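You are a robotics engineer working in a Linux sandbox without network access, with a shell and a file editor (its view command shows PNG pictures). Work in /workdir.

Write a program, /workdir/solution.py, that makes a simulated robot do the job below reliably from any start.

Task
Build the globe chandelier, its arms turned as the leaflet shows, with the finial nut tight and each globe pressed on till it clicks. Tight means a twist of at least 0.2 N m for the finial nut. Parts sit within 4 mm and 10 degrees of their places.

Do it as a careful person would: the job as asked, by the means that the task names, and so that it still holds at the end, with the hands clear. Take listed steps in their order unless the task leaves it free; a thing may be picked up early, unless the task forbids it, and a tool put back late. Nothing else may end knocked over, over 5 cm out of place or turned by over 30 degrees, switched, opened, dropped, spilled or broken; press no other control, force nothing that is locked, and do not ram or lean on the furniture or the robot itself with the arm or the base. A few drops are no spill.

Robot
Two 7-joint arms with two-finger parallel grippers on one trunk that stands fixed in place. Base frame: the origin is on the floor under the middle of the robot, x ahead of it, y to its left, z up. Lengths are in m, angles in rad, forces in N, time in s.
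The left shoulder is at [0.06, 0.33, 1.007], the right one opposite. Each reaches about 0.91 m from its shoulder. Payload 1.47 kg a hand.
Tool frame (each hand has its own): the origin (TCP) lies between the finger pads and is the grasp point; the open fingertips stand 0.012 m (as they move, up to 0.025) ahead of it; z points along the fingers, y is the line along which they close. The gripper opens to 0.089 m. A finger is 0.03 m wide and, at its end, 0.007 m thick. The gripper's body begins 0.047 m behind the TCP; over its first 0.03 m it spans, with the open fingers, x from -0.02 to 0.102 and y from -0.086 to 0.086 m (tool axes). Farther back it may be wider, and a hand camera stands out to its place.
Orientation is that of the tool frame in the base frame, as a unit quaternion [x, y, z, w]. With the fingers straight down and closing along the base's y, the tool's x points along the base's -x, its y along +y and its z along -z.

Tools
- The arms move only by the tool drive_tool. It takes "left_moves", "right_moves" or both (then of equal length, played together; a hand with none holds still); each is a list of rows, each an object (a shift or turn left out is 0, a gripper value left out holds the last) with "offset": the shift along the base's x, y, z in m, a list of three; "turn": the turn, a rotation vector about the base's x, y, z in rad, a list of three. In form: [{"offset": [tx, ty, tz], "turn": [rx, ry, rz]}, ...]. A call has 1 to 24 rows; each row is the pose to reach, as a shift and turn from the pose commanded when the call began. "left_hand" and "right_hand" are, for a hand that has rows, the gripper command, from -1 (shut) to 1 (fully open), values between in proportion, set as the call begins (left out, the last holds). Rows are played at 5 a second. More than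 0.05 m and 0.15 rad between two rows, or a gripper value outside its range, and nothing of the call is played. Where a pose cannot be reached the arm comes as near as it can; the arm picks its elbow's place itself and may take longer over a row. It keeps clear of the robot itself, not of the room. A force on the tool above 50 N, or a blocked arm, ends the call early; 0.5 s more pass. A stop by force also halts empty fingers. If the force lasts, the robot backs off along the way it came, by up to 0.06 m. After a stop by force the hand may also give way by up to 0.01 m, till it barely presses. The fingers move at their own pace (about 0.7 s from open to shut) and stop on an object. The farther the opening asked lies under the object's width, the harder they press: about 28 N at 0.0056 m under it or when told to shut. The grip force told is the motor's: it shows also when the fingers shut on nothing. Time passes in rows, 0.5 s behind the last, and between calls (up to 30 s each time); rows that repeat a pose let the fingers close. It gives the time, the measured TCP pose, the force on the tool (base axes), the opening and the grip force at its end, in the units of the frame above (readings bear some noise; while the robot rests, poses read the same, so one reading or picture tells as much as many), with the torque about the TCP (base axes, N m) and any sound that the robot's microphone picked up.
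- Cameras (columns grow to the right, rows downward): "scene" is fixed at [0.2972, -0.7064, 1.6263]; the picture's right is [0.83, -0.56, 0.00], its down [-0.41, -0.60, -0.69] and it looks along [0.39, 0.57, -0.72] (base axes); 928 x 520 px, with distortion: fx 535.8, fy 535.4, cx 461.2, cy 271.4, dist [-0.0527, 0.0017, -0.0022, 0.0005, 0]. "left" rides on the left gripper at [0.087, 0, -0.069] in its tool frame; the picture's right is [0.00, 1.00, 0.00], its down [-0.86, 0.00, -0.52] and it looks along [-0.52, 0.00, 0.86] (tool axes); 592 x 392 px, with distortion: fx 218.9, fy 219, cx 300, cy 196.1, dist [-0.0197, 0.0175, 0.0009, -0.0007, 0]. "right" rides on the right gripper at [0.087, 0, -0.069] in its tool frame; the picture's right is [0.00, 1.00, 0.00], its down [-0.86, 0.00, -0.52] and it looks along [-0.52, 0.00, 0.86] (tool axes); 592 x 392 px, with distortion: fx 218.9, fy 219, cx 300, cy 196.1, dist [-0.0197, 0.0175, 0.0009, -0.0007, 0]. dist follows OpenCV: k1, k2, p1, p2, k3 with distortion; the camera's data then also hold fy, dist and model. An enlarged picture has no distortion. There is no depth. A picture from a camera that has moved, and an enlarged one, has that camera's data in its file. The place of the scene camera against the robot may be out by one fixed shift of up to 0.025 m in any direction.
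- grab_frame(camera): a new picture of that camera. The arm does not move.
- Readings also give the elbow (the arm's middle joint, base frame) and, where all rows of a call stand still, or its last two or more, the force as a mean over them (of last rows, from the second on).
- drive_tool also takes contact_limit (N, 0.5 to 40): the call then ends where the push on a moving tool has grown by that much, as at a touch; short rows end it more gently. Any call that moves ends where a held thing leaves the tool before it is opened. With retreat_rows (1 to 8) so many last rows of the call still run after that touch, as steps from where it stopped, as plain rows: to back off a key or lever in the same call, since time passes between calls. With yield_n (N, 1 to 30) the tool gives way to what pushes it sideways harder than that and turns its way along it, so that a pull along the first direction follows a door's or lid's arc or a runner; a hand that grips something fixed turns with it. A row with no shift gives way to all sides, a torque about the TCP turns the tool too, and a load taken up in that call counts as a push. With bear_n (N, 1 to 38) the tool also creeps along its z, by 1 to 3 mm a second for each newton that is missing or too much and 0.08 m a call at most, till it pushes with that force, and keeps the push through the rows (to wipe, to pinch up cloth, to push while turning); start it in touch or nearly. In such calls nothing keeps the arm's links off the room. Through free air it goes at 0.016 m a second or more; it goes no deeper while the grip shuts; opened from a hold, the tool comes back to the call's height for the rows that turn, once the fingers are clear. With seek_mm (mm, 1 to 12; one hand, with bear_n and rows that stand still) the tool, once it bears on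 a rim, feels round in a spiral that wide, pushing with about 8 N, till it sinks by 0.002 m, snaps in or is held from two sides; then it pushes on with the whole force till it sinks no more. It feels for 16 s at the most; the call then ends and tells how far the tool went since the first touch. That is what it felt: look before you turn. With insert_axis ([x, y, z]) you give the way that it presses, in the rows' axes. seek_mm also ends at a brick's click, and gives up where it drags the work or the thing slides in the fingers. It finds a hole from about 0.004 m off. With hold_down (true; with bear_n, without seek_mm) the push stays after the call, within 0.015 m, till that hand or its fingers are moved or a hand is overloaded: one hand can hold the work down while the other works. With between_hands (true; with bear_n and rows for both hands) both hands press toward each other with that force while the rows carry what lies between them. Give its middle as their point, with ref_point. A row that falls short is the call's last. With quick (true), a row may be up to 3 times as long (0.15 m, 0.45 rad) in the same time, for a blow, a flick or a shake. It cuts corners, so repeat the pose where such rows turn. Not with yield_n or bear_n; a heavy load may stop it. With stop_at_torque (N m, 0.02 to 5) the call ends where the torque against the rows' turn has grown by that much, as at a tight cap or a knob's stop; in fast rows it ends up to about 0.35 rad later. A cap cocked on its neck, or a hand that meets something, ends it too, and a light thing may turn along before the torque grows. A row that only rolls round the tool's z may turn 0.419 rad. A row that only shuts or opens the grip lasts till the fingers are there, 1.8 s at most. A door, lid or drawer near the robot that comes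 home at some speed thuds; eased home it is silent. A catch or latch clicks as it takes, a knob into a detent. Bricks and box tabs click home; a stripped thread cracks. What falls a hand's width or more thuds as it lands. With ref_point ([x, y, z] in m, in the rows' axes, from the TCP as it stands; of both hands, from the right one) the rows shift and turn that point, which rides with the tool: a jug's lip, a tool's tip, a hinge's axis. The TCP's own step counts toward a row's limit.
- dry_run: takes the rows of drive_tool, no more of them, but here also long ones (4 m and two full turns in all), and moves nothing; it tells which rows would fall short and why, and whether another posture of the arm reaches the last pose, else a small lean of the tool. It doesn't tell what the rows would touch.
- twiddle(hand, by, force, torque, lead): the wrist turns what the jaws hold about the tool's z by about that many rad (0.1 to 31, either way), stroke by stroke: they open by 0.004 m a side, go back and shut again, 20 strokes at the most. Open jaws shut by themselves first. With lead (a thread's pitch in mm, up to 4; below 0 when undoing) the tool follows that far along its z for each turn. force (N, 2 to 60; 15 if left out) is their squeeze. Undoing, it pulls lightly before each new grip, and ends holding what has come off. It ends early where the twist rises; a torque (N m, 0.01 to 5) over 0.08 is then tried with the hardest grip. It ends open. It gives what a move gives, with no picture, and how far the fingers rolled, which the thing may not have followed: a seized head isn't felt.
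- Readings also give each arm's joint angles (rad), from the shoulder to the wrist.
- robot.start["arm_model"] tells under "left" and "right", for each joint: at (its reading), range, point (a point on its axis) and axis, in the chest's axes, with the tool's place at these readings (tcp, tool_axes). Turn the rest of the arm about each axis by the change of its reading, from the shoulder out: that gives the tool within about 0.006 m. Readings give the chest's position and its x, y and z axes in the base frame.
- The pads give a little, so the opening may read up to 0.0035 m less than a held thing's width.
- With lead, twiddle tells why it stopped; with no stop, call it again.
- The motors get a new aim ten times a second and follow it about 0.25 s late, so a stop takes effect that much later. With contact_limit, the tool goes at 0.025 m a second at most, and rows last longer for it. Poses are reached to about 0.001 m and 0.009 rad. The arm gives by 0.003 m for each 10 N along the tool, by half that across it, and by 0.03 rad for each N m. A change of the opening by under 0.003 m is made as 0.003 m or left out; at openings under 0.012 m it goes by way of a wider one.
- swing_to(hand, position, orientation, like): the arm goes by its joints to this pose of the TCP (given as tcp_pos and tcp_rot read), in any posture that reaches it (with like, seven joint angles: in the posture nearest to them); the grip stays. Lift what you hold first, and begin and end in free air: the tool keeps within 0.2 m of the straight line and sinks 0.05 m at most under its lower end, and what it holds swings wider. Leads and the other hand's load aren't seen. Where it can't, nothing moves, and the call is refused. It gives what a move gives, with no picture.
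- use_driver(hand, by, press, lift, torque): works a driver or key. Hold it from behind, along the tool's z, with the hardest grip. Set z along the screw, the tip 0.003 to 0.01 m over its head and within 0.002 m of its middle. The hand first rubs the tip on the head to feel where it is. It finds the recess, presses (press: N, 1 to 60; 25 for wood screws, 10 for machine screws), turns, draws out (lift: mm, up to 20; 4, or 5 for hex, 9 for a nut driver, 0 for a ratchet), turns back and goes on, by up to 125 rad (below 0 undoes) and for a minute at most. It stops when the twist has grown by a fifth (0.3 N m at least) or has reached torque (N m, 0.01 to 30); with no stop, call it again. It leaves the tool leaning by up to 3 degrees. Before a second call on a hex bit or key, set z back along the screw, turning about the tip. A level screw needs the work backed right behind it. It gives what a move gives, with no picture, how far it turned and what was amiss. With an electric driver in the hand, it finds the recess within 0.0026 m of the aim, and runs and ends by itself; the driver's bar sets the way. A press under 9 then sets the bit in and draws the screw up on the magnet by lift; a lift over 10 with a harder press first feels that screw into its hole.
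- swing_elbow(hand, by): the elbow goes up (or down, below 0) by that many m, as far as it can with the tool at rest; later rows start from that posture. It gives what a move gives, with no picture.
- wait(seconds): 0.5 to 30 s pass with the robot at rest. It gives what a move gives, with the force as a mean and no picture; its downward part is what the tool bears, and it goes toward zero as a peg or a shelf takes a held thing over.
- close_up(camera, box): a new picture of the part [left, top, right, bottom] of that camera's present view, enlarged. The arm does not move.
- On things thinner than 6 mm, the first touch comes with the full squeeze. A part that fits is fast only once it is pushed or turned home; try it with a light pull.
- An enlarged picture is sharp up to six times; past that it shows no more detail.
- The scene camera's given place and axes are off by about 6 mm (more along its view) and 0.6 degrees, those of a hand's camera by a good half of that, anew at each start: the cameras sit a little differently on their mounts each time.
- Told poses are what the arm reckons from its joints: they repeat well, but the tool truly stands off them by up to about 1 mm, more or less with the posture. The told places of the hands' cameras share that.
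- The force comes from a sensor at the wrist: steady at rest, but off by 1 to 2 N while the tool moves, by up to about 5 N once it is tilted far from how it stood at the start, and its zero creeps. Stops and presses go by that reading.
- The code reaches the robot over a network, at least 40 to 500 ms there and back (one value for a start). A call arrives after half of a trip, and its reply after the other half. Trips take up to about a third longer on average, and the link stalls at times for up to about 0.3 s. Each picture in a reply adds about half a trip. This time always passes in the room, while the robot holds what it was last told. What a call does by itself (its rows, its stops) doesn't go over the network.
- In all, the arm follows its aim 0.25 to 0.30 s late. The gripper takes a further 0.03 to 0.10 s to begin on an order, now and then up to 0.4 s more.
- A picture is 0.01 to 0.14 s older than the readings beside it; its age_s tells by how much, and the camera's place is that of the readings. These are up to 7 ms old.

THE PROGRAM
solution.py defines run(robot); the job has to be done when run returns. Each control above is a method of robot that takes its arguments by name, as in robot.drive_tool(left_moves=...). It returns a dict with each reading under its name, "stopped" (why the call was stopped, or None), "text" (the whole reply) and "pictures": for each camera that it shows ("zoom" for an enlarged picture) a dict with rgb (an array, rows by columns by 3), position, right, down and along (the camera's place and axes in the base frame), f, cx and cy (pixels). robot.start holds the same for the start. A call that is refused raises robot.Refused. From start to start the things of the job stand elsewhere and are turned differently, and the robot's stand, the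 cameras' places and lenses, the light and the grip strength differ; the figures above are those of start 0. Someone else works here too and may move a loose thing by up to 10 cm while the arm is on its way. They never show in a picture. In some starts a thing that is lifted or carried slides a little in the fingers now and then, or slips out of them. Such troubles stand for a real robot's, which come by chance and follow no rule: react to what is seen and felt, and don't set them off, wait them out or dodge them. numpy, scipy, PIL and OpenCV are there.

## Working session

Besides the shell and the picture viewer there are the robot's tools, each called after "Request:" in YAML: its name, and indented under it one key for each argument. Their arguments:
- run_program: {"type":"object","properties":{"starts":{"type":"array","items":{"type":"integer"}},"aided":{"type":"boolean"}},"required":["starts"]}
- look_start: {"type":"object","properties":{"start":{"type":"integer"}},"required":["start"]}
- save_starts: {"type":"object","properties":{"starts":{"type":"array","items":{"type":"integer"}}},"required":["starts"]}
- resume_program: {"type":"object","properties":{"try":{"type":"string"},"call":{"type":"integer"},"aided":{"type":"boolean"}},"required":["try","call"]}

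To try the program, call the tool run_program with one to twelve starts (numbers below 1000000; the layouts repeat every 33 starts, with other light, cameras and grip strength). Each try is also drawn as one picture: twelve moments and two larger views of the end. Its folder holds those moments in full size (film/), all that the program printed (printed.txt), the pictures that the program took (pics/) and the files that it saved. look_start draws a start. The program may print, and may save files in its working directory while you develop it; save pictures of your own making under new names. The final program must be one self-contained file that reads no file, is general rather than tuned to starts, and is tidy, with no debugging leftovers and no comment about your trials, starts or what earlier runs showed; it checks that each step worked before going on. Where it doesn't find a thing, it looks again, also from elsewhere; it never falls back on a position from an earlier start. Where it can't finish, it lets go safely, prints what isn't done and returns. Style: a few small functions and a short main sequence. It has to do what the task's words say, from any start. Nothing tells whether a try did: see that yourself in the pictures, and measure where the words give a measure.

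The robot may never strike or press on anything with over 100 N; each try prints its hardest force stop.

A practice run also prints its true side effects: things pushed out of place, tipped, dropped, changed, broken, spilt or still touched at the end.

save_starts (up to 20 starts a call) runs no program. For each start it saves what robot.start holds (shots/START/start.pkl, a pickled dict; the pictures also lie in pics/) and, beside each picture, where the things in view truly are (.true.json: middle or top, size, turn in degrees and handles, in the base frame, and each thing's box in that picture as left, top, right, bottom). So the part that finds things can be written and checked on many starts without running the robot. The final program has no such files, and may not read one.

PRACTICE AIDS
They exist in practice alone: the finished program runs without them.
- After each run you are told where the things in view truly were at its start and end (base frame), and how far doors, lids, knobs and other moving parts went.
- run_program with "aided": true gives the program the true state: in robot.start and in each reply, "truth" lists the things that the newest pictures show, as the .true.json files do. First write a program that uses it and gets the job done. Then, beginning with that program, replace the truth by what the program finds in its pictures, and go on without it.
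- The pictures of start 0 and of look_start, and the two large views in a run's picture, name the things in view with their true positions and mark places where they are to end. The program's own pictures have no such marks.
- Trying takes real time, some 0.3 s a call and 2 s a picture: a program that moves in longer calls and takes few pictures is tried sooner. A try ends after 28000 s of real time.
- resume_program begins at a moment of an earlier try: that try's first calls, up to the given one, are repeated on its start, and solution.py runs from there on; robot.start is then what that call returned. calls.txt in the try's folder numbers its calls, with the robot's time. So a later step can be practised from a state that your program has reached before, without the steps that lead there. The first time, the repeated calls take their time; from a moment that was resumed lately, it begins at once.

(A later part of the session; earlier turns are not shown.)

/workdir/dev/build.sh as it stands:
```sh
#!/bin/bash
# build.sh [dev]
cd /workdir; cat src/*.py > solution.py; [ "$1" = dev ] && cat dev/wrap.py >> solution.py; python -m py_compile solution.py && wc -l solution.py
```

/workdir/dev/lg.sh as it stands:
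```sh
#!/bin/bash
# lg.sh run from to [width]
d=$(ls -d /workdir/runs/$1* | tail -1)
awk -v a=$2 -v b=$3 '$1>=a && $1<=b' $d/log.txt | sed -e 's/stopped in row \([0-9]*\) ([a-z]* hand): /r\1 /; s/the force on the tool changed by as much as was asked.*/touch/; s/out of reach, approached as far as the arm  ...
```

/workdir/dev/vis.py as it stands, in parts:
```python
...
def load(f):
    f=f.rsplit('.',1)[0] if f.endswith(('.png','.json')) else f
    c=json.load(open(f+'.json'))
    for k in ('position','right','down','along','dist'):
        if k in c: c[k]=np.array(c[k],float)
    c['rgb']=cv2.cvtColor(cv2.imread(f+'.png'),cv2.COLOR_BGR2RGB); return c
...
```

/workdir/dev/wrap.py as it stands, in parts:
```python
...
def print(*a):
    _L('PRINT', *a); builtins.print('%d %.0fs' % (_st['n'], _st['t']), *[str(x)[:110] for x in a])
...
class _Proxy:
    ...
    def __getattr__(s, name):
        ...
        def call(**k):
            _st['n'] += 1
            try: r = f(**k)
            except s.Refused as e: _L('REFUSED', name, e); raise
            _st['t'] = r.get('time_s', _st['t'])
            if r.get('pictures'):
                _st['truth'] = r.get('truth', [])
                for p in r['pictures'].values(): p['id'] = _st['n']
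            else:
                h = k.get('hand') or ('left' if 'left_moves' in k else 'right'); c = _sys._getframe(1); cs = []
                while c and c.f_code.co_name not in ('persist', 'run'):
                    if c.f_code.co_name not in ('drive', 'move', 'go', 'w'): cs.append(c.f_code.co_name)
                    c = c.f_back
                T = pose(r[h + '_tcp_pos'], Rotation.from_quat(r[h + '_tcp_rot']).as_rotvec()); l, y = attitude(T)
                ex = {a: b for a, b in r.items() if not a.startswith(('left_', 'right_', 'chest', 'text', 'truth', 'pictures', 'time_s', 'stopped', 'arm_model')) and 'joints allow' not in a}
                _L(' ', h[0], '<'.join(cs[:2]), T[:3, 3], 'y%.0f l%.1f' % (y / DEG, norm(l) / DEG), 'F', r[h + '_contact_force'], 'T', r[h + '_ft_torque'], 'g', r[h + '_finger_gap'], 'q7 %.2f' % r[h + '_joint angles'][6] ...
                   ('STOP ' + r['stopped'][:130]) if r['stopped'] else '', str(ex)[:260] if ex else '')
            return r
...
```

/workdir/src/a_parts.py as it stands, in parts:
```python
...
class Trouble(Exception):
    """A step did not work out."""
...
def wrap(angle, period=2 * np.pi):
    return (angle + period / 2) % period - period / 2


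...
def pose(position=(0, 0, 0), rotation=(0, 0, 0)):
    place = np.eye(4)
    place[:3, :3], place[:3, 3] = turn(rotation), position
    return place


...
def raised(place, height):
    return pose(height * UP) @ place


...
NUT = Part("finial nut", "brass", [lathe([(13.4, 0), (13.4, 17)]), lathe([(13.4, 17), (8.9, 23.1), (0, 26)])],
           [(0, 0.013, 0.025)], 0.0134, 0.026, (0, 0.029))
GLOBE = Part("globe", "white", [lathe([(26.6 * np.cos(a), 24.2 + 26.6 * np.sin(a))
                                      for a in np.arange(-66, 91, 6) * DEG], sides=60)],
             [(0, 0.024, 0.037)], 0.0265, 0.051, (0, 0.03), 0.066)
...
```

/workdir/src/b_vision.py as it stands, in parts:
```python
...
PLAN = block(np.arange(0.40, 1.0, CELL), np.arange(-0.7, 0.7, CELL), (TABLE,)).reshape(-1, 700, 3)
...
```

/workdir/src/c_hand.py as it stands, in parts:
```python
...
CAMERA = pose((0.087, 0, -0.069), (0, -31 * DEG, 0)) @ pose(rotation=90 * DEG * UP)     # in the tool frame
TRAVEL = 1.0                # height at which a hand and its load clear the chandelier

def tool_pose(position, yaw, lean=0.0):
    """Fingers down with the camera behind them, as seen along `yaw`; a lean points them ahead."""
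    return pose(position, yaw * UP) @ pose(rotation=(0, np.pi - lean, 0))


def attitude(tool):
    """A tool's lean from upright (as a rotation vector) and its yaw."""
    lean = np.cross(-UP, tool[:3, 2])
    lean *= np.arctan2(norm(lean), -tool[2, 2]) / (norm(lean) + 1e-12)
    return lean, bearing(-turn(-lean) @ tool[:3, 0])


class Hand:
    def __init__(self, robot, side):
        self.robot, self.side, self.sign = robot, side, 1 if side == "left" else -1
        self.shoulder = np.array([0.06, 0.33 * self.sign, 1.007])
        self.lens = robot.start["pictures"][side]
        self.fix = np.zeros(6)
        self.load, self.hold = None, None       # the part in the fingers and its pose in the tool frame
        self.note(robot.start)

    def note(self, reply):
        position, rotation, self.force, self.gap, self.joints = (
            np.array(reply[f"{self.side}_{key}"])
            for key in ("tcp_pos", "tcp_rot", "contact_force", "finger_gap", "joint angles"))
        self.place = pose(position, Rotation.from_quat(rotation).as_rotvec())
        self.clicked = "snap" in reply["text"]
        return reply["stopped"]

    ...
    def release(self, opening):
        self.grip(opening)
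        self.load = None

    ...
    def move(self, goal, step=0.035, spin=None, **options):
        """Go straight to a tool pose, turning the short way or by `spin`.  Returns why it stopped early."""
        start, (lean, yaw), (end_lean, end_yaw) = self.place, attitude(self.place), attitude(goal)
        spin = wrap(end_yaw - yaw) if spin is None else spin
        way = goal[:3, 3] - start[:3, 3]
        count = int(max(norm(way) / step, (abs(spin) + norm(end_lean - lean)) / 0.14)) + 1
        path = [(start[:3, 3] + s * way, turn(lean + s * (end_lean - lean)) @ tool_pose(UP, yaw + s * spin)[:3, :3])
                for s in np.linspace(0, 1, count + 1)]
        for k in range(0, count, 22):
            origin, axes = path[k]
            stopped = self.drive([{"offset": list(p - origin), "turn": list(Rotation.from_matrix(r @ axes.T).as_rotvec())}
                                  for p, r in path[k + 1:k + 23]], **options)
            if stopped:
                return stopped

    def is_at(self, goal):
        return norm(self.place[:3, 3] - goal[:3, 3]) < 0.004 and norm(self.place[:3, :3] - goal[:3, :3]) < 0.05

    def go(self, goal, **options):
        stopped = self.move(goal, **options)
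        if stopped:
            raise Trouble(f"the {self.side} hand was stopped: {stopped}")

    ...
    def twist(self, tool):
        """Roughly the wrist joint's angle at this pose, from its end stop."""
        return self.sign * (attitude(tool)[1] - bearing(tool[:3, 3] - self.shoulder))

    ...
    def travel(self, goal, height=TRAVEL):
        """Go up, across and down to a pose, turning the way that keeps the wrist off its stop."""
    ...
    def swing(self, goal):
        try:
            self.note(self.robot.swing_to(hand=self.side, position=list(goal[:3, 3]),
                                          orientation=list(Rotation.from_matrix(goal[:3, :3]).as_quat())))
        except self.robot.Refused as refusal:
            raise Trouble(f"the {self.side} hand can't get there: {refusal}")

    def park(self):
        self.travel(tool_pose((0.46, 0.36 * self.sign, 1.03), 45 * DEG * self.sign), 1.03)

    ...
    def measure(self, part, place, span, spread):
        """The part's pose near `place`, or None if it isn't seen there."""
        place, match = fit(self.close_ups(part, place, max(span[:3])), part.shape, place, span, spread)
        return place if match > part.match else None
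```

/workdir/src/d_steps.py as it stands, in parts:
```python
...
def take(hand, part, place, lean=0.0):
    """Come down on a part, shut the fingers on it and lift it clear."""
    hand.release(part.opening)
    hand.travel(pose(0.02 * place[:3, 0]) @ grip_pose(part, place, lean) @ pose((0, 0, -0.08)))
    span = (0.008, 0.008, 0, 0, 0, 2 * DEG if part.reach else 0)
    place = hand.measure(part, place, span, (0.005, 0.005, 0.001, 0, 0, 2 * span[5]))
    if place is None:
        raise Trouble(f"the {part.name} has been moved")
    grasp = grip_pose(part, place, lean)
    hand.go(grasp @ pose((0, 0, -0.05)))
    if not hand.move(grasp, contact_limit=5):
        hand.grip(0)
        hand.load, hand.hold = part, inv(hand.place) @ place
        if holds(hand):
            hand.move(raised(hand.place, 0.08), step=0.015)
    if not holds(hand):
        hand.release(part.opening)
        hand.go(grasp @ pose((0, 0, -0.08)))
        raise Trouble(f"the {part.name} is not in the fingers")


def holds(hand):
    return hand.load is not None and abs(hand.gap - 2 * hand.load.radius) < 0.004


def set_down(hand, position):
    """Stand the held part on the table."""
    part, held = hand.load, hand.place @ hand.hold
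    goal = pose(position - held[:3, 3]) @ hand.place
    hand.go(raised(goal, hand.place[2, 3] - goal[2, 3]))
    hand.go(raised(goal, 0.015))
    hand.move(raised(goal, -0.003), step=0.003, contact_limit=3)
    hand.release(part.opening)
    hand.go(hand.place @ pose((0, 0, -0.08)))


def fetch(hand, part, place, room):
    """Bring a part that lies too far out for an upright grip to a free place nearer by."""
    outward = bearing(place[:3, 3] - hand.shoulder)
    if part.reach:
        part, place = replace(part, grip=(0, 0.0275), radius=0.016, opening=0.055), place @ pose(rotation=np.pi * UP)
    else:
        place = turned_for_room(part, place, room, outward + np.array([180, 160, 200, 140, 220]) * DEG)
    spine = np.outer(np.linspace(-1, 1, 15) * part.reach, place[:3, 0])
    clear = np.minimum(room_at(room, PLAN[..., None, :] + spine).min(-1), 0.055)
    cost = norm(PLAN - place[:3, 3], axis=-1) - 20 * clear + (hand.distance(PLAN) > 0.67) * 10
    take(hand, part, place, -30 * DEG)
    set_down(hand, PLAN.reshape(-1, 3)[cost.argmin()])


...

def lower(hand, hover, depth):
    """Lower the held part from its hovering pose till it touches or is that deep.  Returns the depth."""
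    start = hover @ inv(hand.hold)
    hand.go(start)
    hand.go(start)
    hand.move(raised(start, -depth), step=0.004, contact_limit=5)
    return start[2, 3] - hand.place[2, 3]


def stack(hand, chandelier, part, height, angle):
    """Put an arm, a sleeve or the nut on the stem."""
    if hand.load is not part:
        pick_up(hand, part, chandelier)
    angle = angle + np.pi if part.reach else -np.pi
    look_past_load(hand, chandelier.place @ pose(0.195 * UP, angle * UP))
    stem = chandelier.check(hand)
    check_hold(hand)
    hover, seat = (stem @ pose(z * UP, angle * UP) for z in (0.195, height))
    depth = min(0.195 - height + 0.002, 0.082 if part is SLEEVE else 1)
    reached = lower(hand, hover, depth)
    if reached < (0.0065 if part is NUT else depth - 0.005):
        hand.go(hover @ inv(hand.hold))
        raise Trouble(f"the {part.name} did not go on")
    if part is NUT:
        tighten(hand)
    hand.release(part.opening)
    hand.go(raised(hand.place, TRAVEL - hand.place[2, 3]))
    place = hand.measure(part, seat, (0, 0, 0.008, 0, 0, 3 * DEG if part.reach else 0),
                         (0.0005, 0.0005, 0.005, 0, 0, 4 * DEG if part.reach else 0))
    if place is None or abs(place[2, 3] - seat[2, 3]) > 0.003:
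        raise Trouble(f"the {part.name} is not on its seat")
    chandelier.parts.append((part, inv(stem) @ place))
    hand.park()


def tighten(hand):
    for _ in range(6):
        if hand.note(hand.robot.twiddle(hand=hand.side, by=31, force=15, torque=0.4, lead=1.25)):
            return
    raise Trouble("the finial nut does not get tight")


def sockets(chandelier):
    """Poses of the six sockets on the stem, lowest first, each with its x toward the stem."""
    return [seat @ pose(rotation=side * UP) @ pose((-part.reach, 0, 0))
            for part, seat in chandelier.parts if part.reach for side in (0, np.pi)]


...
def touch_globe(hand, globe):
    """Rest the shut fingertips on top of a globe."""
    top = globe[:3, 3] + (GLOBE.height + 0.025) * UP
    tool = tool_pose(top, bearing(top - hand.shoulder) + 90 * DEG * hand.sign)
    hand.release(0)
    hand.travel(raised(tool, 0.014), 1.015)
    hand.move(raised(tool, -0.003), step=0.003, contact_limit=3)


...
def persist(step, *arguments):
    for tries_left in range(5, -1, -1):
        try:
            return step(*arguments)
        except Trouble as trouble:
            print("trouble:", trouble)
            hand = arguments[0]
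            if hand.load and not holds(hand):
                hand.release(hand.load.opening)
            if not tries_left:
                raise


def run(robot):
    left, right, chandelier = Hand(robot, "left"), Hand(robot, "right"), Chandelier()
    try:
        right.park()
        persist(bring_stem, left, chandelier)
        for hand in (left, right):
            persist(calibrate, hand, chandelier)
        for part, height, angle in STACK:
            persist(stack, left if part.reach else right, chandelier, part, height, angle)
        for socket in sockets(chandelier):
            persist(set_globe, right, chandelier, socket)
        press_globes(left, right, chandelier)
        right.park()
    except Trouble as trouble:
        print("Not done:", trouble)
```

```bash
cd /workdir && dev/lg.sh 010 320 345 420; python - <<'EOF'
import pickle, numpy as np
np.set_printoptions(precision=2, suppress=True, linewidth=200)
for s in range(20):
    d=pickle.load(open(f'shots/{s}/start.pkl','rb'))
    print(s, np.array(d['left_tcp_pos']), np.array(d['right_tcp_pos']), np.array(d['left_joint angles']), np.array(d['right_joint angles']))
EOF
```

```text
320 506s r lower<stack [ 0.5745 -0.0463 0.9574] y-81 l0.2 F [-0.7,0.6,-0.1] T [-0.13,0.06,0.02] g 0.0265 q7 -0.77 STOP r5 touch
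321 569s r tighten<stack [ 0.5755 -0.0491 0.954 ] y68 l0.5 F [-0.2,0.6,0.1] T [-0.1,-0.02,0.0] g 0.041 q7 2.79 {'fingers rolled': 19.373,'strokes': 7}
322 629s r tighten<stack [ 0.575 -0.0495 0.953 ] y69 l1.1 F [0.1,0.8,-0.1] T [-0.13,0.04,0.02] g 0.041 q7 2.79 {'fingers rolled': 15.708,'strokes': 6}
323 704s r tighten<stack [ 0.5743 -0.0491 0.9529] y156 l1.6 F [-0.2,0.7,-0.2] T [-0.1,-0.02,0.02] g 0.0406 q7 1.36 STOP the twist at the wrist rose to the torque asked for {'fingers rolled': 13.509,'strokes': 7}
324 705s r grip<release [ 0.5743 -0.0492 0.9529] y156 l1.6 F [-0.2,0.6,-0.2] T [-0.1,-0.02,0.02] g 0.0503 q7 1.36 
325 707s r stack [ 0.5737 -0.0491 1.0001] y156 l1.7 F [-0.5,1.1,-0.1] T [-0.16,-0.06,0.02] g 0.0503 q7 1.34 
326 707s FIT stack finial nut [326] (0.5750 -0.0479 0.9181 y-80.4 r-0.0 p-0.0) q0.71 d [ 0.7 -0.4 -1.2] truth [0.574,-0.049] z0.920 y-114 t0
327 708s r travel<park [ 0.5743 -0.0496 1.0301] y156 l1.6 F [0.0,0.5,-0.6] T [-0.09,0.01,0.02] g 0.0503 q7 1.32 
328 714s r travel<park [ 0.4596 -0.3597 1.0298] y-45 l0.2 F [-0.1,1.3,-0.1] T [-0.17,0.0,0.02] g 0.0503 q7 -1.52 
329 716s r travel<find [ 0.61 -0.3297 1.0304] y-15 l9.8 F [-0.6,1.0,0.0] T [-0.15,-0.1,-0.01] g 0.0503 q7 -2.15 
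330 716s SPOT globe ['0.660 -0.248 0','0.658 -0.336 0','0.570 -0.336 0','0.746 -0.248 0','0.572 -0.248 0','0.744 -0.336 0']
331 716s FIT find globe [331] (0.6504 -0.2496 0.7554 y0.0 r0.0 p-0.0) q1.00 d [-9.6 -1.6 15.4] truth [0.654,-0.25] z0.750 y-90 t0
332 718s r grip<release [ 0.6102 -0.3301 1.0305] y-15 l9.9 F [-0.3,0.9,-0.2] T [-0.15,-0.05,-0.02] g 0.0663 q7 -2.14 
333 724s r travel<take [ 0.6297 -0.254 1.0039] y180 l1.4 F [-0.5,1.1,-0.1] T [-0.16,-0.06,0.01] g 0.0663 q7 0.73 
334 725s r travel<take [ 0.634 -0.2397 0.9996] y150 l0.3 F [0.2,0.6,-0.1] T [-0.09,0.04,0.01] g 0.0663 q7 1.24 
335 727s r travel<take [ 0.6325 -0.2391 0.8656] y150 l0.3 F [-0.1,1.5,0.1] T [-0.2,0.01,0.02] g 0.0663 q7 1.32 
336 727s FIT take globe [336] (0.6557 -0.2512 0.7533 y150.0 r0.0 p-0.0) q1.00 d [-5.4 -1.3 -2.1] truth [0.654,-0.25] z0.750 y-90 t0
337 729s r take<pick_up [ 0.6561 -0.2511 0.8337] y150 l0.4 F [-0.1,0.7,0.3] T [-0.11,-0.01,0.02] g 0.0663 q7 1.28 
338 732s r take<pick_up [ 0.6549 -0.2513 0.7825] y150 l0.2 F [-0.4,1.0,-0.3] T [-0.15,-0.05,0.01] g 0.0663 q7 1.29 
339 734s r grip<take [ 0.6547 -0.2517 0.7826] y150 l0.2 F [-0.4,1.0,-0.3] T [-0.16,-0.04,0.01] g 0.053 q7 1.29 
340 736s r take<pick_up [ 0.6552 -0.2511 0.863 ] y150 l0.2 F [0.0,1.0,-0.6] T [-0.15,0.02,0.01] g 0.053 q7 1.26 
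341 738s r travel<look_past_load [ 0.655 -0.2519 1.0001] y150 l0.2 F [-0.3,0.9,-0.8] T [-0.12,-0.03,0.0] g 0.053 q7 1.18 
342 742s r travel<look_past_load [0.568 0.0316 0.9997] y-96 l0.6 F [0.0,0.7,-0.4] T [-0.11,0.01,0.0] g 0.053 q7 -0.38 {'right hand OOR': 'row 16 (row 16: joint 1 at its end (1 is at the shoulder); short by 0.022 m and 0.14 rad)'}
343 742s REFUSED swing_to it found no way there; nothing moved
343 742s PRINT trouble: the right hand can't get there: it found no way there; nothing moved
344 744s r travel<look_past_load [0.568 0.0326 0.9997] y-95 l0.5 F [0.1,1.0,-0.4] T [-0.15,0.02,0.02] g 0.053 q7 -0.39 {'right hand OOR': 'row 1 (row 1: joint 1 at its end (1 is at the shoulder); short by 0.013 m and 0.087 rad)'}
345 744s REFUSED swing_to it found no way there; nothing moved
345 744s PRINT trouble: the right hand can't get there: it found no way there; nothing moved
0 [0.5  0.1  1.01] [ 0.38 -0.27  1.1 ] [ 0.1   0.08  0.41  1.83 -0.03  1.24 -2.63] [ 1.28 -0.78 -0.69  2.12 -0.46  1.66 -2.44]
1 [0.44 0.16 1.  ] [ 0.52 -0.33  1.03] [ 0.69 -0.21 -0.23  2.17 -0.05  1.17 -2.66] [-1.54 -0.46  1.3   1.92  0.45  1.38  2.78]
2 [0.45 0.12 1.01] [ 0.59 -0.31  0.99] [ 0.71 -0.12 -0.2   2.04 -0.03  1.22 -2.62] [ 2.05 -0.78 -1.57  1.69 -0.78  1.49 -2.58]
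3 [0.44 0.13 1.01] [ 0.3  -0.65  1.09] [ 0.79 -0.15 -0.29  2.08 -0.04  1.21 -2.62] [-0.11 -0.35 -0.67  1.96 -0.22  1.47  2.41]
4 [0.44 0.14 1.03] [ 0.39 -0.26  1.09] [ 0.7  -0.18 -0.22  2.04 -0.04  1.28 -2.65] [ 1.31 -0.74 -0.71  2.11 -0.45  1.63 -2.43]
5 [0.44 0.13 1.06] [ 0.31 -0.64  1.09] [ 1.09 -0.19 -0.55  1.95 -0.1   1.35 -2.58] [-0.06 -0.36 -0.69  1.96 -0.23  1.47  2.45]
6 [0.44 0.14 1.03] [ 0.38 -0.27  1.08] [ 0.7  -0.19 -0.23  2.07 -0.04  1.26 -2.65] [ 1.28 -0.79 -0.7   2.18 -0.48  1.61 -2.43]
7 [0.37 0.12 1.08] [ 0.31 -0.64  1.05] [ 1.06 -0.39 -0.39  2.06 -0.14  1.44 -2.42] [-0.24 -0.32 -0.55  2.08 -0.17  1.33  2.41]
8 [0.44 0.16 1.07] [ 0.43 -0.31  1.01] [ 0.7  -0.23 -0.23  1.98 -0.05  1.39 -2.66] [ 1.19 -0.63 -0.91  2.24 -0.5   1.35 -2.63]
9 [0.45 0.13 1.05] [ 0.46 -0.27  0.99] [ 0.71 -0.15 -0.21  1.97 -0.03  1.32 -2.63] [ 1.3  -0.44 -1.    2.18 -0.39  1.24 -2.66]
10 [0.37 0.12 1.08] [ 0.4  -0.28  1.07] [ 1.06 -0.39 -0.38  2.06 -0.14  1.45 -2.42] [ 1.51 -0.9  -0.86  2.12 -0.64  1.68 -2.34]
11 [0.45 0.12 1.03] [ 0.31 -0.64  1.06] [ 0.71 -0.14 -0.21  2.   -0.03  1.27 -2.62] [-0.33 -0.3  -0.48  2.04 -0.14  1.38  2.38]
12 [0.37 0.13 1.08] [ 0.31 -0.64  1.05] [ 1.07 -0.41 -0.39  2.09 -0.15  1.43 -2.42] [-0.34 -0.3  -0.47  2.07 -0.14  1.35  2.37]
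13 [0.44 0.15 0.99] [ 0.32 -0.64  0.99] [ 0.69 -0.18 -0.23  2.17 -0.04  1.15 -2.66] [-0.4  -0.27 -0.43  2.23 -0.13  1.16  2.37]
14 [0.38 0.09 1.08] [ 0.49 -0.28  1.03] [ 0.88 -0.28 -0.21  2.01 -0.06  1.41 -2.46] [ 1.2  -0.31 -0.95  2.03 -0.26  1.3  -2.8 ]
15 [0.37 0.11 1.08] [ 0.4  -0.23  1.07] [ 1.06 -0.36 -0.38  2.06 -0.13  1.42 -2.42] [ 1.34 -0.67 -0.76  2.12 -0.44  1.54 -2.42]
16 [0.44 0.16 0.99] [ 0.39 -0.25  1.09] [ 0.69 -0.21 -0.24  2.19 -0.05  1.16 -2.67] [ 1.33 -0.7  -0.73  2.1  -0.45  1.61 -2.43]
17 [0.45 0.11 0.99] [ 0.3  -0.65  1.03] [ 0.47 -0.1   0.04  2.08  0.01  1.16 -2.64] [-0.88 -0.27 -0.04  2.12 -0.01  1.28  2.23]
18 [0.38 0.08 1.09] [ 0.31 -0.64  1.03] [ 0.74 -0.24 -0.07  1.93 -0.02  1.45 -2.47] [-0.84 -0.26 -0.04  2.13 -0.01  1.28  2.26]
19 [0.38 0.1  1.08] [ 0.31 -0.64  1.06] [ 0.76 -0.29 -0.11  2.01 -0.03  1.42 -2.49] [-0.4  -0.3  -0.43  2.05 -0.13  1.37  2.35]
```

```bash
cd /workdir && python - <<'EOF'
import re
p='src/c_hand.py'; s=open(p).read()
s=s.replace("TRAVEL = 1.0                # height at which a hand and its load clear the chandelier",
"TRAVEL = 1.015              # height at which a hand and its load clear the chandelier\nPOSTURE = [-0.3, 0.3, 0.3, 1.9, 0.0, 1.4]       # joint angles from which an arm reaches all of the table")
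s=s.replace("""        self.load, self.hold = None, None       # the part in the fingers and its pose in the tool frame
""","""        self.load, self.hold = None, None       # the part in the fingers and its pose in the tool frame
        self.source = None                      # the tool pose at which that part was taken
""")
s=s.replace("""        self.place = pose(position, Rotation.from_quat(rotation).as_rotvec())
""","""        self.place = self.aim = pose(position, Rotation.from_quat(rotation).as_rotvec())
""")
s=s.replace("start, (lean, yaw), (end_lean, end_yaw) = self.place, attitude(self.place), attitude(goal)","start, (lean, yaw), (end_lean, end_yaw) = self.aim, attitude(self.aim), attitude(goal)")
s=s.replace("""            if stopped:
                return stopped

    def is_at""","""            if stopped:
                return stopped
        if self.is_at(goal):        # rows count from the commanded pose, round which the readings scatter
            self.aim = 0.7 * goal + 0.3 * self.place

    def is_at""")
s=s.replace("""            self.note(self.robot.swing_to(hand=self.side, position=list(goal[:3, 3]),
                                          orientation=list(Rotation.from_matrix(goal[:3, :3]).as_quat())))""",
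"""            self.note(self.robot.swing_to(hand=self.side, position=list(goal[:3, 3]),
                                          orientation=list(Rotation.from_matrix(goal[:3, :3]).as_quat()),
                                          like=POSTURE + [wrap(self.twist(goal) - np.pi)]))""")
open(p,'w').write(s)

p='dev/wrap.py'; s=open(p).read()
s=s.replace("""'q7 %.2f' % r[h + '_joint angles'][6],""","""'q %.1f %.1f %.1f' % tuple(np.array(r[h + '_joint angles'])[[0, 1, 6]]),""")
open(p,'w').write(s)

p='src/d_steps.py'; s=open(p).read()
s=s.replace("""    place = hand.measure(part, place, span, (0.005, 0.005, 0.001, 0, 0, 2 * span[5]))
""","""    place = hand.measure(part, place, span, (0.005, 0.005, 0.008 if part is GLOBE else 0.001, 0, 0, 2 * span[5]))
""")
s=s.replace("hand.load, hand.hold = part, inv(hand.place) @ place","hand.load, hand.hold, hand.source = part, inv(hand.place) @ place, hand.place")
a=s.index("def set_down"); b=s.index("def fetch")
s=s[:a]+'''def set_down(hand, tool, height):
    """Carry the held part at this height to a tool pose at which it stands on the table, and let go."""
    hand.travel(raised(tool, 0.025), height)
    hand.move(raised(tool, -0.003), step=0.003, contact_limit=3)
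    hand.release(hand.load.opening)
    hand.go(hand.place @ pose((0, 0, -0.08)))


'''+s[b:]
s=s.replace("""    set_down(hand, PLAN.reshape(-1, 3)[cost.argmin()])""","""    set_down(hand, pose(PLAN.reshape(-1, 3)[cost.argmin()] - place[:3, 3]) @ hand.source, hand.place[2, 3])""")
a=s.index("def lower"); b=s.index("def stack")
s=s[:a]+'''def lower(hand, hover, depth):
    """Lower the held part from its hovering pose, giving way where it rubs.  Returns how deep it went."""
    start, reached, before = hover @ inv(hand.hold), 0.0, -1.0
    hand.go(start)
    while before + 0.001 < reached < depth - 0.002 and holds(hand):
        hand.move(raised(hand.aim, reached - depth), step=0.004, contact_limit=6)
        before, reached = reached, start[2, 3] - hand.place[2, 3]
    return reached


'''+s[b:]
s=s.replace("(0.0065 if part is NUT else depth - 0.005)","(0.005 if part is NUT else depth - 0.005)")
a=s.index("def tighten"); b=s.index("def sockets")
s=s[:a]+'''def tighten(hand):
    centred = hand.place
    for _ in range(6):
        if hand.note(hand.robot.twiddle(hand=hand.side, by=31, force=15, torque=0.35, lead=1.25)):
            return
        hand.go(tool_pose((*centred[:2, 3], hand.place[2, 3]), attitude(hand.place)[1]))
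    raise Trouble("the finial nut does not get tight")


'''+s[b:]
s=s.replace("hand.travel(raised(tool, 0.014), 1.015)","hand.travel(raised(tool, 0.014))")
s=s.replace("""        right.park()
        persist(bring_stem""","""        for hand in (right, left):
            hand.park()
            hand.swing(hand.place)
        persist(bring_stem""")
s=s.replace("""            if hand.load and not holds(hand):
                hand.release(hand.load.opening)
""","""            if hand.load and not holds(hand):
                hand.release(hand.load.opening)
            elif hand.load and tries_left % 3 == 0:
                set_down(hand, hand.source, TRAVEL)
""")
open(p,'w').write(s)
EOF
dev/build.sh dev
```

```text
889 solution.py
```

Request:
run_program:
  starts: [0,1,2,3]
  aided: true

```text
start 0: the program ran to its end; ended at 760 s after 347 calls; force stops 0; side effects: none; picture: runs/013_start0/film.png
truly, at the start (base frame, m): chandelier stem middle [0.739, 0.041, 0.835], turned -73.0 degrees; long brass arm middle [0.69, 0.315, 0.76], turned -2.0 degrees; spacer sleeve middle [0.576, -0.455, 0.755], turned -101.0 degrees; medium brass arm middle [0.728, 0.425, 0.76], turned 7.0 degrees; spacer sleeve middle [0.71, -0.396, 0.755], turned -92.0 degrees; short brass arm middle [0.673, 0.242, 0.76], turned 8.0 degrees; opal globe middle [0.569, -0.25, 0.775], turned -90.0 degrees; opal globe middle [0.654, -0.25, 0.775], turned -90.0 degrees; opal globe middle [0.739, -0.25, 0.775], turned -90.0 degrees; opal globe middle [0.569, -0.335, 0.775], turned -90.0 degrees; opal globe middle [0.654, -0.335, 0.775], turned -90.0 degrees; opal globe middle [0.739, -0.335, 0.775], turned -90.0 degrees; finial nut middle [0.758, -0.461, 0.753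], turned -103.0 degrees
truly, at the end (base frame, m): chandelier stem middle [0.574, -0.05, 0.835], turned -80.0 degrees; long brass arm middle [0.574, -0.05, 0.82], turned -80.0 degrees; spacer sleeve middle [0.574, -0.05, 0.835], turned -98.0 degrees; medium brass arm middle [0.574, -0.05, 0.87], turned -21.0 degrees; spacer sleeve middle [0.574, -0.05, 0.885], turned -83.0 degrees; short brass arm middle [0.574, -0.05, 0.92], turned 41.0 degrees; opal globe middle [0.569, -0.25, 0.775], turned -90.0 degrees; opal globe middle [0.654, -0.25, 0.775], turned -102.0 degrees; opal globe middle [0.739, -0.25, 0.775], turned -90.0 degrees; opal globe middle [0.569, -0.335, 0.775], turned -90.0 degrees; opal globe middle [0.654, -0.335, 0.775], turned -90.0 degrees; opal globe middle [0.739, -0.335, 0.775], turned -90.0 degrees; finial nut middle [0.574, -0.05, 0.933], turned -112.0 degrees; leaflet middle [0.902, -0.393, 0.873], turned -90.0 degrees
191 333s trouble: the short arm does not sit right in the fingers
198 340s trouble: the short arm does not sit right in the fingers
205 346s trouble: the short arm does not sit right in the fingers
312 692s trouble: the right hand can't get there: it found no way there; nothing moved
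314 694s trouble: the right hand can't get there: it found no way there; nothing moved
316 696s trouble: the right hand can't get there: it found no way there; nothing moved
338 745s trouble: the right hand can't get there: it found no way there; nothing moved
340 746s trouble: the right hand can't get there: it found no way there; nothing moved
342 748s trouble: the right hand can't get there: it found no way there; nothing moved
347 759s Not done: the right hand can't get there: it found no way there; nothing moved

start 1: the program ran to its end; ended at 205 s after 131 calls; force stops 0; side effects: none; picture: runs/013_start1/film.png
truly, at the start (base frame, m): chandelier stem middle [0.674, -0.006, 0.835], turned -57.0 degrees; long brass arm middle [0.706, 0.303, 0.76], turned -5.0 degrees; spacer sleeve middle [0.586, -0.406, 0.755], turned -86.0 degrees; medium brass arm middle [0.686, 0.415, 0.76], turned -11.0 degrees; spacer sleeve middle [0.651, -0.431, 0.755], turned -60.0 degrees; short brass arm middle [0.696, 0.204, 0.76], turned -3.0 degrees; opal globe middle [0.569, -0.25, 0.775], turned -90.0 degrees; opal globe middle [0.654, -0.25, 0.775], turned -90.0 degrees; opal globe middle [0.739, -0.25, 0.775], turned -90.0 degrees; opal globe middle [0.569, -0.335, 0.775], turned -90.0 degrees; opal globe middle [0.654, -0.335, 0.775], turned -90.0 degrees; opal globe middle [0.739, -0.337, 0.775], turned -87.0 degrees; finial nut middle [0.726, -0.423, 0.753], turned -87.0 degrees
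truly, at the end (base frame, m): chandelier stem middle [0.57, -0.05, 0.835], turned -20.0 degrees; long brass arm middle [0.705, 0.302, 0.76], turned -4.0 degrees; spacer sleeve middle [0.586, -0.406, 0.755], turned -86.0 degrees; medium brass arm middle [0.686, 0.415, 0.76], turned -11.0 degrees; spacer sleeve middle [0.651, -0.431, 0.755], turned -60.0 degrees; short brass arm middle [0.696, 0.204, 0.76], turned -3.0 degrees; opal globe middle [0.569, -0.25, 0.775], turned -90.0 degrees; opal globe middle [0.654, -0.25, 0.775], turned -90.0 degrees; opal globe middle [0.739, -0.25, 0.775], turned -90.0 degrees; opal globe middle [0.569, -0.335, 0.775], turned -90.0 degrees; opal globe middle [0.654, -0.335, 0.775], turned -90.0 degrees; opal globe middle [0.739, -0.337, 0.775], turned -87.0 degrees; finial nut middle [0.726, -0.423, 0.753], turned -87.0 degrees
77 110s trouble: the long arm is not in the fingers
95 140s trouble: the left hand can't get there: it found no way there; nothing moved
97 141s trouble: the left hand can't get there: it found no way there; nothing moved
121 188s trouble: the left hand can't get there: it found no way there; nothing moved
123 189s trouble: the left hand can't get there: it found no way there; nothing moved
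125 190s trouble: the left hand can't get there: it found no way there; nothing moved
131 205s Not done: the left hand can't get there: it found no way there; nothing moved

start 2: the program ran to its end; ended at 201 s after 154 calls; force stops 0; side effects: none; picture: runs/013_start2/film.png
truly, at the start (base frame, m): chandelier stem middle [0.7, -0.043, 0.835], turned -89.0 degrees; long brass arm middle [0.749, 0.302, 0.76], turned 3.0 degrees; spacer sleeve middle [0.537, -0.406, 0.755], turned -80.0 degrees; medium brass arm middle [0.697, 0.417, 0.76], turned 11.0 degrees; spacer sleeve middle [0.603, -0.448, 0.755], turned -90.0 degrees; short brass arm middle [0.748, 0.165, 0.76], turned 2.0 degrees; opal globe middle [0.569, -0.25, 0.775], turned -90.0 degrees; opal globe middle [0.654, -0.25, 0.775], turned -90.0 degrees; opal globe middle [0.739, -0.25, 0.775], turned -90.0 degrees; opal globe middle [0.569, -0.335, 0.775], turned -90.0 degrees; opal globe middle [0.654, -0.335, 0.775], turned -90.0 degrees; opal globe middle [0.739, -0.335, 0.775], turned -90.0 degrees; finial nut middle [0.726, -0.449, 0.753], turned -64.0 degrees; leaflet middle [0.917, -0.273, 0.873], turned -88.0 degrees
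truly, at the end (base frame, m): chandelier stem middle [0.549, 0.047, 0.835], turned -87.0 degrees; long brass arm middle [0.549, 0.047, 0.821], turned -90.0 degrees; spacer sleeve middle [0.537, -0.406, 0.755], turned -80.0 degrees; medium brass arm middle [0.737, 0.479, 0.76], turned 10.0 degrees; spacer sleeve middle [0.603, -0.448, 0.755], turned -90.0 degrees; short brass arm middle [0.748, 0.165, 0.76], turned 2.0 degrees; opal globe middle [0.569, -0.25, 0.775], turned -90.0 degrees; opal globe middle [0.654, -0.25, 0.775], turned -90.0 degrees; opal globe middle [0.739, -0.25, 0.775], turned -90.0 degrees; opal globe middle [0.569, -0.335, 0.775], turned -90.0 degrees; opal globe middle [0.654, -0.335, 0.775], turned -90.0 degrees; opal globe middle [0.739, -0.335, 0.775], turned -90.0 degrees; finial nut middle [0.726, -0.449, 0.753], turned -64.0 degrees
91 124s trouble: the left hand was stopped: stopped in row 4 (left hand): the held thing left the tool; the commanded pose is n
109 151s trouble: the long arm is not in the fingers
119 159s trouble: the long arm has been moved
129 171s trouble: the long arm has been moved
139 182s trouble: the long arm has been moved
154 201s trouble: the long arm is not in the fingers
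154 201s Not done: the long arm is not in the fingers

start 3: the program ran to its end; ended at 712 s after 304 calls; force stops 0; side effects: none; picture: runs/013_start3/film.png
truly, at the start (base frame, m): chandelier stem middle [0.673, -0.019, 0.835], turned -83.0 degrees; long brass arm middle [0.754, 0.291, 0.76], turned 1.0 degrees; spacer sleeve middle [0.592, -0.413, 0.755], turned -116.0 degrees; medium brass arm middle [0.666, 0.382, 0.76], turned 18.0 degrees; spacer sleeve middle [0.72, -0.427, 0.755], turned -92.0 degrees; short brass arm middle [0.739, 0.149, 0.76], turned -32.0 degrees; opal globe middle [0.57, -0.249, 0.775], turned -86.0 degrees; opal globe middle [0.654, -0.25, 0.775], turned -90.0 degrees; opal globe middle [0.739, -0.25, 0.775], turned -90.0 degrees; opal globe middle [0.569, -0.337, 0.775], turned -85.0 degrees; opal globe middle [0.654, -0.335, 0.775], turned -90.0 degrees; opal globe middle [0.738, -0.337, 0.775], turned -91.0 degrees; finial nut middle [0.766, -0.453, 0.753], turned -105.0 degrees
truly, at the end (base frame, m): chandelier stem middle [0.577, -0.05, 0.835], turned -81.0 degrees; long brass arm middle [0.577, -0.05, 0.82], turned -81.0 degrees; spacer sleeve middle [0.578, -0.05, 0.835], turned -107.0 degrees; medium brass arm middle [0.577, -0.05, 0.87], turned -23.0 degrees; short brass arm middle [0.577, -0.05, 0.92], turned 35.0 degrees; opal globe middle [0.57, -0.249, 0.775], turned -86.0 degrees; opal globe middle [0.654, -0.25, 0.775], turned -90.0 degrees; opal globe middle [0.74, -0.249, 0.775], turned -90.0 degrees; opal globe middle [0.569, -0.337, 0.775], turned -85.0 degrees; opal globe middle [0.654, -0.335, 0.775], turned -90.0 degrees; opal globe middle [0.738, -0.337, 0.775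], turned -91.0 degrees; leaflet middle [0.969, -0.402, 0.873], turned -75.0 degrees
269 653s trouble: the right hand can't get there: it found no way there; nothing moved
271 654s trouble: the right hand can't get there: it found no way there; nothing moved
273 655s trouble: the right hand can't get there: it found no way there; nothing moved
295 698s trouble: the right hand can't get there: it found no way there; nothing moved
297 700s trouble: the right hand can't get there: it found no way there; nothing moved
299 701s trouble: the right hand can't get there: it found no way there; nothing moved
304 712s Not done: the right hand can't get there: it found no way there; nothing moved
```

```bash
cd /workdir; dev/lg.sh 013_start0 300 314 330; echo; dev/lg.sh 013_start0 183 191; echo; dev/lg.sh 013_start1 68 97 300
```

```text
300 665s FIT find globe [300] (0.6498 -0.2493 0.7555 y0.0 r0.0 p-0.0) q1.00 d [-10.2 -3.3 15.5] truth [0.654,-0.25] z0.750 y-90 t0
301 668s r grip<release [ 0.6101 -0.3302 1.0298] y-15 l10.0 F [-0.5,0.8,-0.3] T [-0.12,-0.08,-0.01] g 0.0659 q 2.1 -1.3 -2.1 
302 673s r travel<take [ 0.6294 -0.2528 1.0173] y-180 l1.5 F [-0.3,0.8,0.0] T [-0.12,-0.03,0.02] g 0.0659 q 2.4 -1.1 0.7 
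303 674s r travel<take [ 0.6331 -0.2396 1.0149] y150 l0.4 F [-0.3,0.7,-0.2] T [-0.11,-0.04,0.02] g 0.0659 q 2.4 -1.1 1.2 
304 676s r travel<take [ 0.6321 -0.2392 0.8656] y150 l0.2 F [-0.4,1.1,-0.3] T [-0.16,-0.05,0.01] g 0.0659 q 2.3 -1.3 1.3 
305 676s FIT take globe [305] (0.6555 -0.2511 0.7529 y150.0 r-0.0 p-0.0) q1.00 d [-5.8 -1.3 -2.6] truth [0.654,-0.25] z0.750 y-90 t0
306 679s r take<pick_up [ 0.6556 -0.2509 0.8329] y150 l0.0 F [0.4,0.9,0.2] T [-0.16,0.06,0.01] g 0.0659 q 2.4 -1.3 1.3 
307 682s r take<pick_up [ 0.6555 -0.2504 0.7831] y150 l0.2 F [-0.3,0.9,-0.2] T [-0.12,-0.03,0.02] g 0.0659 q 2.4 -1.3 1.3 
308 683s r grip<take [ 0.6556 -0.2505 0.7835] y150 l0.2 F [-0.2,0.8,-0.2] T [-0.11,-0.02,0.02] g 0.053 q 2.4 -1.3 1.3 
309 686s r take<pick_up [ 0.6552 -0.251 0.8631] y150 l0.2 F [0.0,0.5,-0.4] T [-0.09,0.01,0.02] g 0.053 q 2.4 -1.3 1.3 
310 688s r travel<look_past_load [ 0.655 -0.2514 1.0148] y150 l0.2 F [-0.1,0.8,-0.9] T [-0.14,0.0,0.02] g 0.053 q 2.5 -1.1 1.2 
311 692s r travel<look_past_load [0.5663 0.0244 1.0149] y-97 l0.2 F [-0.4,0.7,-0.6] T [-0.11,-0.04,0.02] g 0.0526 q 3.1 -1.0 -0.4 {'right hand OOR': 'row 15 (row 15: joint 1 at its end (1 is at the shoulder); short by 0.006 m and 0.035 rad)'}
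312 692s REFUSED swing_to it found no way there; nothing moved
312 692s PRINT trouble: the right hand can't get there: it found no way there; nothing moved
313 694s r travel<look_past_load [0.5652 0.0279 1.015 ] y-96 l0.1 F [-0.9,1.5,-0.6] T [-0.22,-0.11,0.03] g 0.0526 q 3.1 -1.0 -0.4 {'right hand OOR': 'row 1 (row 1: joint 1 at its end (1 is at the shoulder); short by 0.013 m and 0.087 rad)'}
314 694s REFUSED swing_to it found no way there; nothing moved
314 694s PRINT trouble: the right hand can't get there: it found no way there; nothing moved

183 324s l grip<take [0.6299 0.2359 0.7692] y8 l0.1 F [0.3,-0.4,1.1] T [0.14,0.01,-0.01] g 0.0121 q -0.1 0.6 -2.7 
184 327s l take<pick_up [0.6292 0.2357 0.8483] y8 l0.0 F [-0.1,-0.7,-1.0] T [0.12,-0.12,-0.02] g 0.0121 q -0.1 0.5 -2.7 
185 329s l travel<look_past_load [0.6291 0.236 1.014 ] y8 l0.0 F [-0.4,-0.6,-0.6] T [0.1,-0.14,0.0] g 0.0121 q -0.1 0.4 -2.7 
186 331s l travel<look_past_load [0.5704 0.005 1.0145] y40 l0.2 F [0.0,-0.5,-0.9] T [0.14,-0.08,-0.01] g 0.0121 q 0.3 0.5 -1.8 
187 333s l travel<look_past_load [0.5701 0.0043 0.9754] y40 l0.2 F [-0.6,-0.8,-0.6] T [0.18,-0.16,-0.01] g 0.0121 q 0.3 0.5 -1.7 
189 333s FIT check stem [188,189] (0.5736 -0.0499 0.7403 y101.1 r0.0 p-0.0) q0.73 d [-0.2 3.1 0.3] truth [0.574,-0.05] z0.740 y-80 t0
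191 333s FIT check_hold short arm [190,191] (0.6008 0.0303 0.9420 y40.3 r-0.1 p1.3) q0.13 FAIL d [-1.8 -0.1 -5.7] truth [0.53,-0.03] z0.945 y40 t0
191 333s PRINT trouble: the short arm does not sit right in the fingers

68 98s l travel<take [0.6468 0.308 1.0145] y-5 l0.4 F [-0.1,-0.1,0.2] T [0.01,-0.01,0.0] g 0.0361 q 2.5 -0.6 -2.9 
69 100s l travel<take [0.6468 0.3089 0.8488] y-5 l0.1 F [-0.2,0.2,0.0] T [-0.04,-0.04,0.0] g 0.0361 q 2.5 -0.7 -2.8 
71 100s FIT take long arm [70,71] (0.7063 0.3032 0.7428 y-5.0 r0.0 p-0.0) q0.79 d [-0.5 -0.1 0.5] truth [0.706,0.303] z0.740 y-5 t0
72 102s l take<pick_up [0.6259 0.3101 0.8211] y-5 l0.2 F [-0.1,-0.2,0.0] T [0.01,0.0,0.0] g 0.0361 q 2.4 -0.7 -2.8 
73 105s l take<pick_up [0.6263 0.3103 0.7703] y-5 l0.1 F [-0.1,-0.1,0.2] T [0.0,-0.01,0.0] g 0.0361 q 2.5 -0.8 -2.7 
74 106s l grip<take [0.6262 0.3101 0.7699] y-5 l0.1 F [-0.1,-0.5,0.2] T [-0.02,0.04,-0.05] g 0.0122 q 2.5 -0.8 -2.7 
75 107s l take<pick_up [0.6265 0.3105 0.8383] y-5 l0.2 F [-0.2,0.1,0.1] T [-0.01,-0.01,0.0] g 0.0 q 2.4 -0.7 -2.8 STOP r6 the held thing left the tool; the commanded pose is now the measured one 
76 109s l grip<release [0.6267 0.3106 0.8384] y-5 l0.1 F [-0.1,0.0,0.0] T [-0.01,-0.01,0.01] g 0.0361 q 2.4 -0.7 -2.8 
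77 110s l take<pick_up [0.6258 0.3101 0.8504] y-5 l0.1 F [-0.1,0.0,0.1] T [0.0,-0.02,-0.01] g 0.0361 q 2.4 -0.7 -2.8 
77 110s PRINT trouble: the long arm is not in the fingers
78 111s l travel<find [0.6257 0.3103 1.0151] y-5 l0.1 F [-0.1,0.3,-0.2] T [-0.02,-0.02,0.01] g 0.0361 q 2.4 -0.5 -2.9 
79 113s l travel<find [0.6097 0.3297 1.0294] y15 l10.2 F [-0.2,-0.3,-0.1] T [0.05,-0.04,0.0] g 0.0361 q 2.1 -0.2 -2.7 
80 113s SPOT long arm ['0.678 0.416 -9','0.720 0.408 -12','0.712 0.302 -6','0.772 0.200 -3','0.758 0.298 -6','0.852 0.288 -6']
82 113s FIT find long arm [81,82] (0.6872 0.4157 0.7410 y-10.8 r0.0 p-0.0) q0.64 d [9.1 1.2 1. ] truth [0.704,0.303] z0.740 y-5 t0
83 116s l grip<release [0.61 0.3295 1.0298] y15 l10.2 F [-0.2,-0.2,-0.1] T [0.03,-0.03,0.0] g 0.0361 q 2.1 -0.2 -2.7 
84 121s l travel<take [0.6193 0.3802 1.0222] y-174 l4.9 F [-0.2,0.0,0.1] T [-0.01,-0.04,0.0] g 0.0361 q 2.4 -0.3 0.2 
85 126s l travel<take [0.6283 0.4284 1.0152] y-11 l0.0 F [0.2,0.5,0.0] T [-0.08,0.0,-0.01] g 0.0361 q 2.5 -0.4 2.9 
86 128s l travel<take [0.6286 0.4264 0.8486] y-11 l0.2 F [-0.6,-0.2,0.1] T [0.03,-0.1,0.01] g 0.0361 q 2.5 -0.5 3.0 
88 128s FIT take long arm [87,88] (0.6862 0.4152 0.7421 y-10.8 r0.0 p-0.0) q0.59 d [-0.8 -0.7 1.1] truth [0.704,0.303] z0.740 y-5 t0
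89 129s l take<pick_up [0.6076 0.4306 0.8196] y-11 l0.2 F [-0.3,0.0,0.2] T [0.0,-0.05,-0.01] g 0.0361 q 2.5 -0.5 3.0 
90 132s l take<pick_up [0.607 0.4302 0.7696] y-11 l0.2 F [-0.2,0.0,-0.1] T [0.0,-0.04,0.0] g 0.0361 q 2.6 -0.6 3.0 
91 133s l grip<take [0.607 0.4302 0.7698] y-11 l0.2 F [0.0,-0.3,0.0] T [-0.03,-0.19,-0.04] g 0.0122 q 2.6 -0.6 3.0 
92 135s l take<pick_up [0.6072 0.4307 0.8497] y-11 l0.3 F [-0.2,0.0,-2.0] T [0.03,0.13,0.0] g 0.0122 q 2.5 -0.5 3.0 
93 137s l travel<look_past_load [0.6073 0.4309 1.0145] y-11 l0.4 F [-0.3,0.2,-2.1] T [0.01,0.1,0.01] g 0.0122 q 2.5 -0.3 2.9 
94 140s l travel<look_past_load [ 0.5366 -0.0488 1.0149] y-75 l0.3 F [0.1,0.2,-1.6] T [0.11,0.06,-0.01] g 0.0122 q 3.1 -1.0 3.0 {'left hand OOR': 'row 14 (row 14: joint 1 at its end (1 is at the shoulder); short by 0.005 m and 0.017 rad)'}
95 140s REFUSED swing_to it found no way there; nothing moved
95 140s PRINT trouble: the left hand can't get there: it found no way there; nothing moved
96 141s l travel<look_past_load [ 0.5366 -0.0484 1.0149] y-75 l0.3 F [-0.1,0.2,-1.8] T [0.12,0.03,-0.01] g 0.0122 q 3.1 -1.0 3.0 {'left hand OOR': 'row 1 (row 1: joint 1 at its end (1 is at the shoulder); short by 0.019 m and 0.052 rad)'}
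97 141s REFUSED swing_to it found no way there; nothing moved
97 141s PRINT trouble: the left hand can't get there: it found no way there; nothing moved
```

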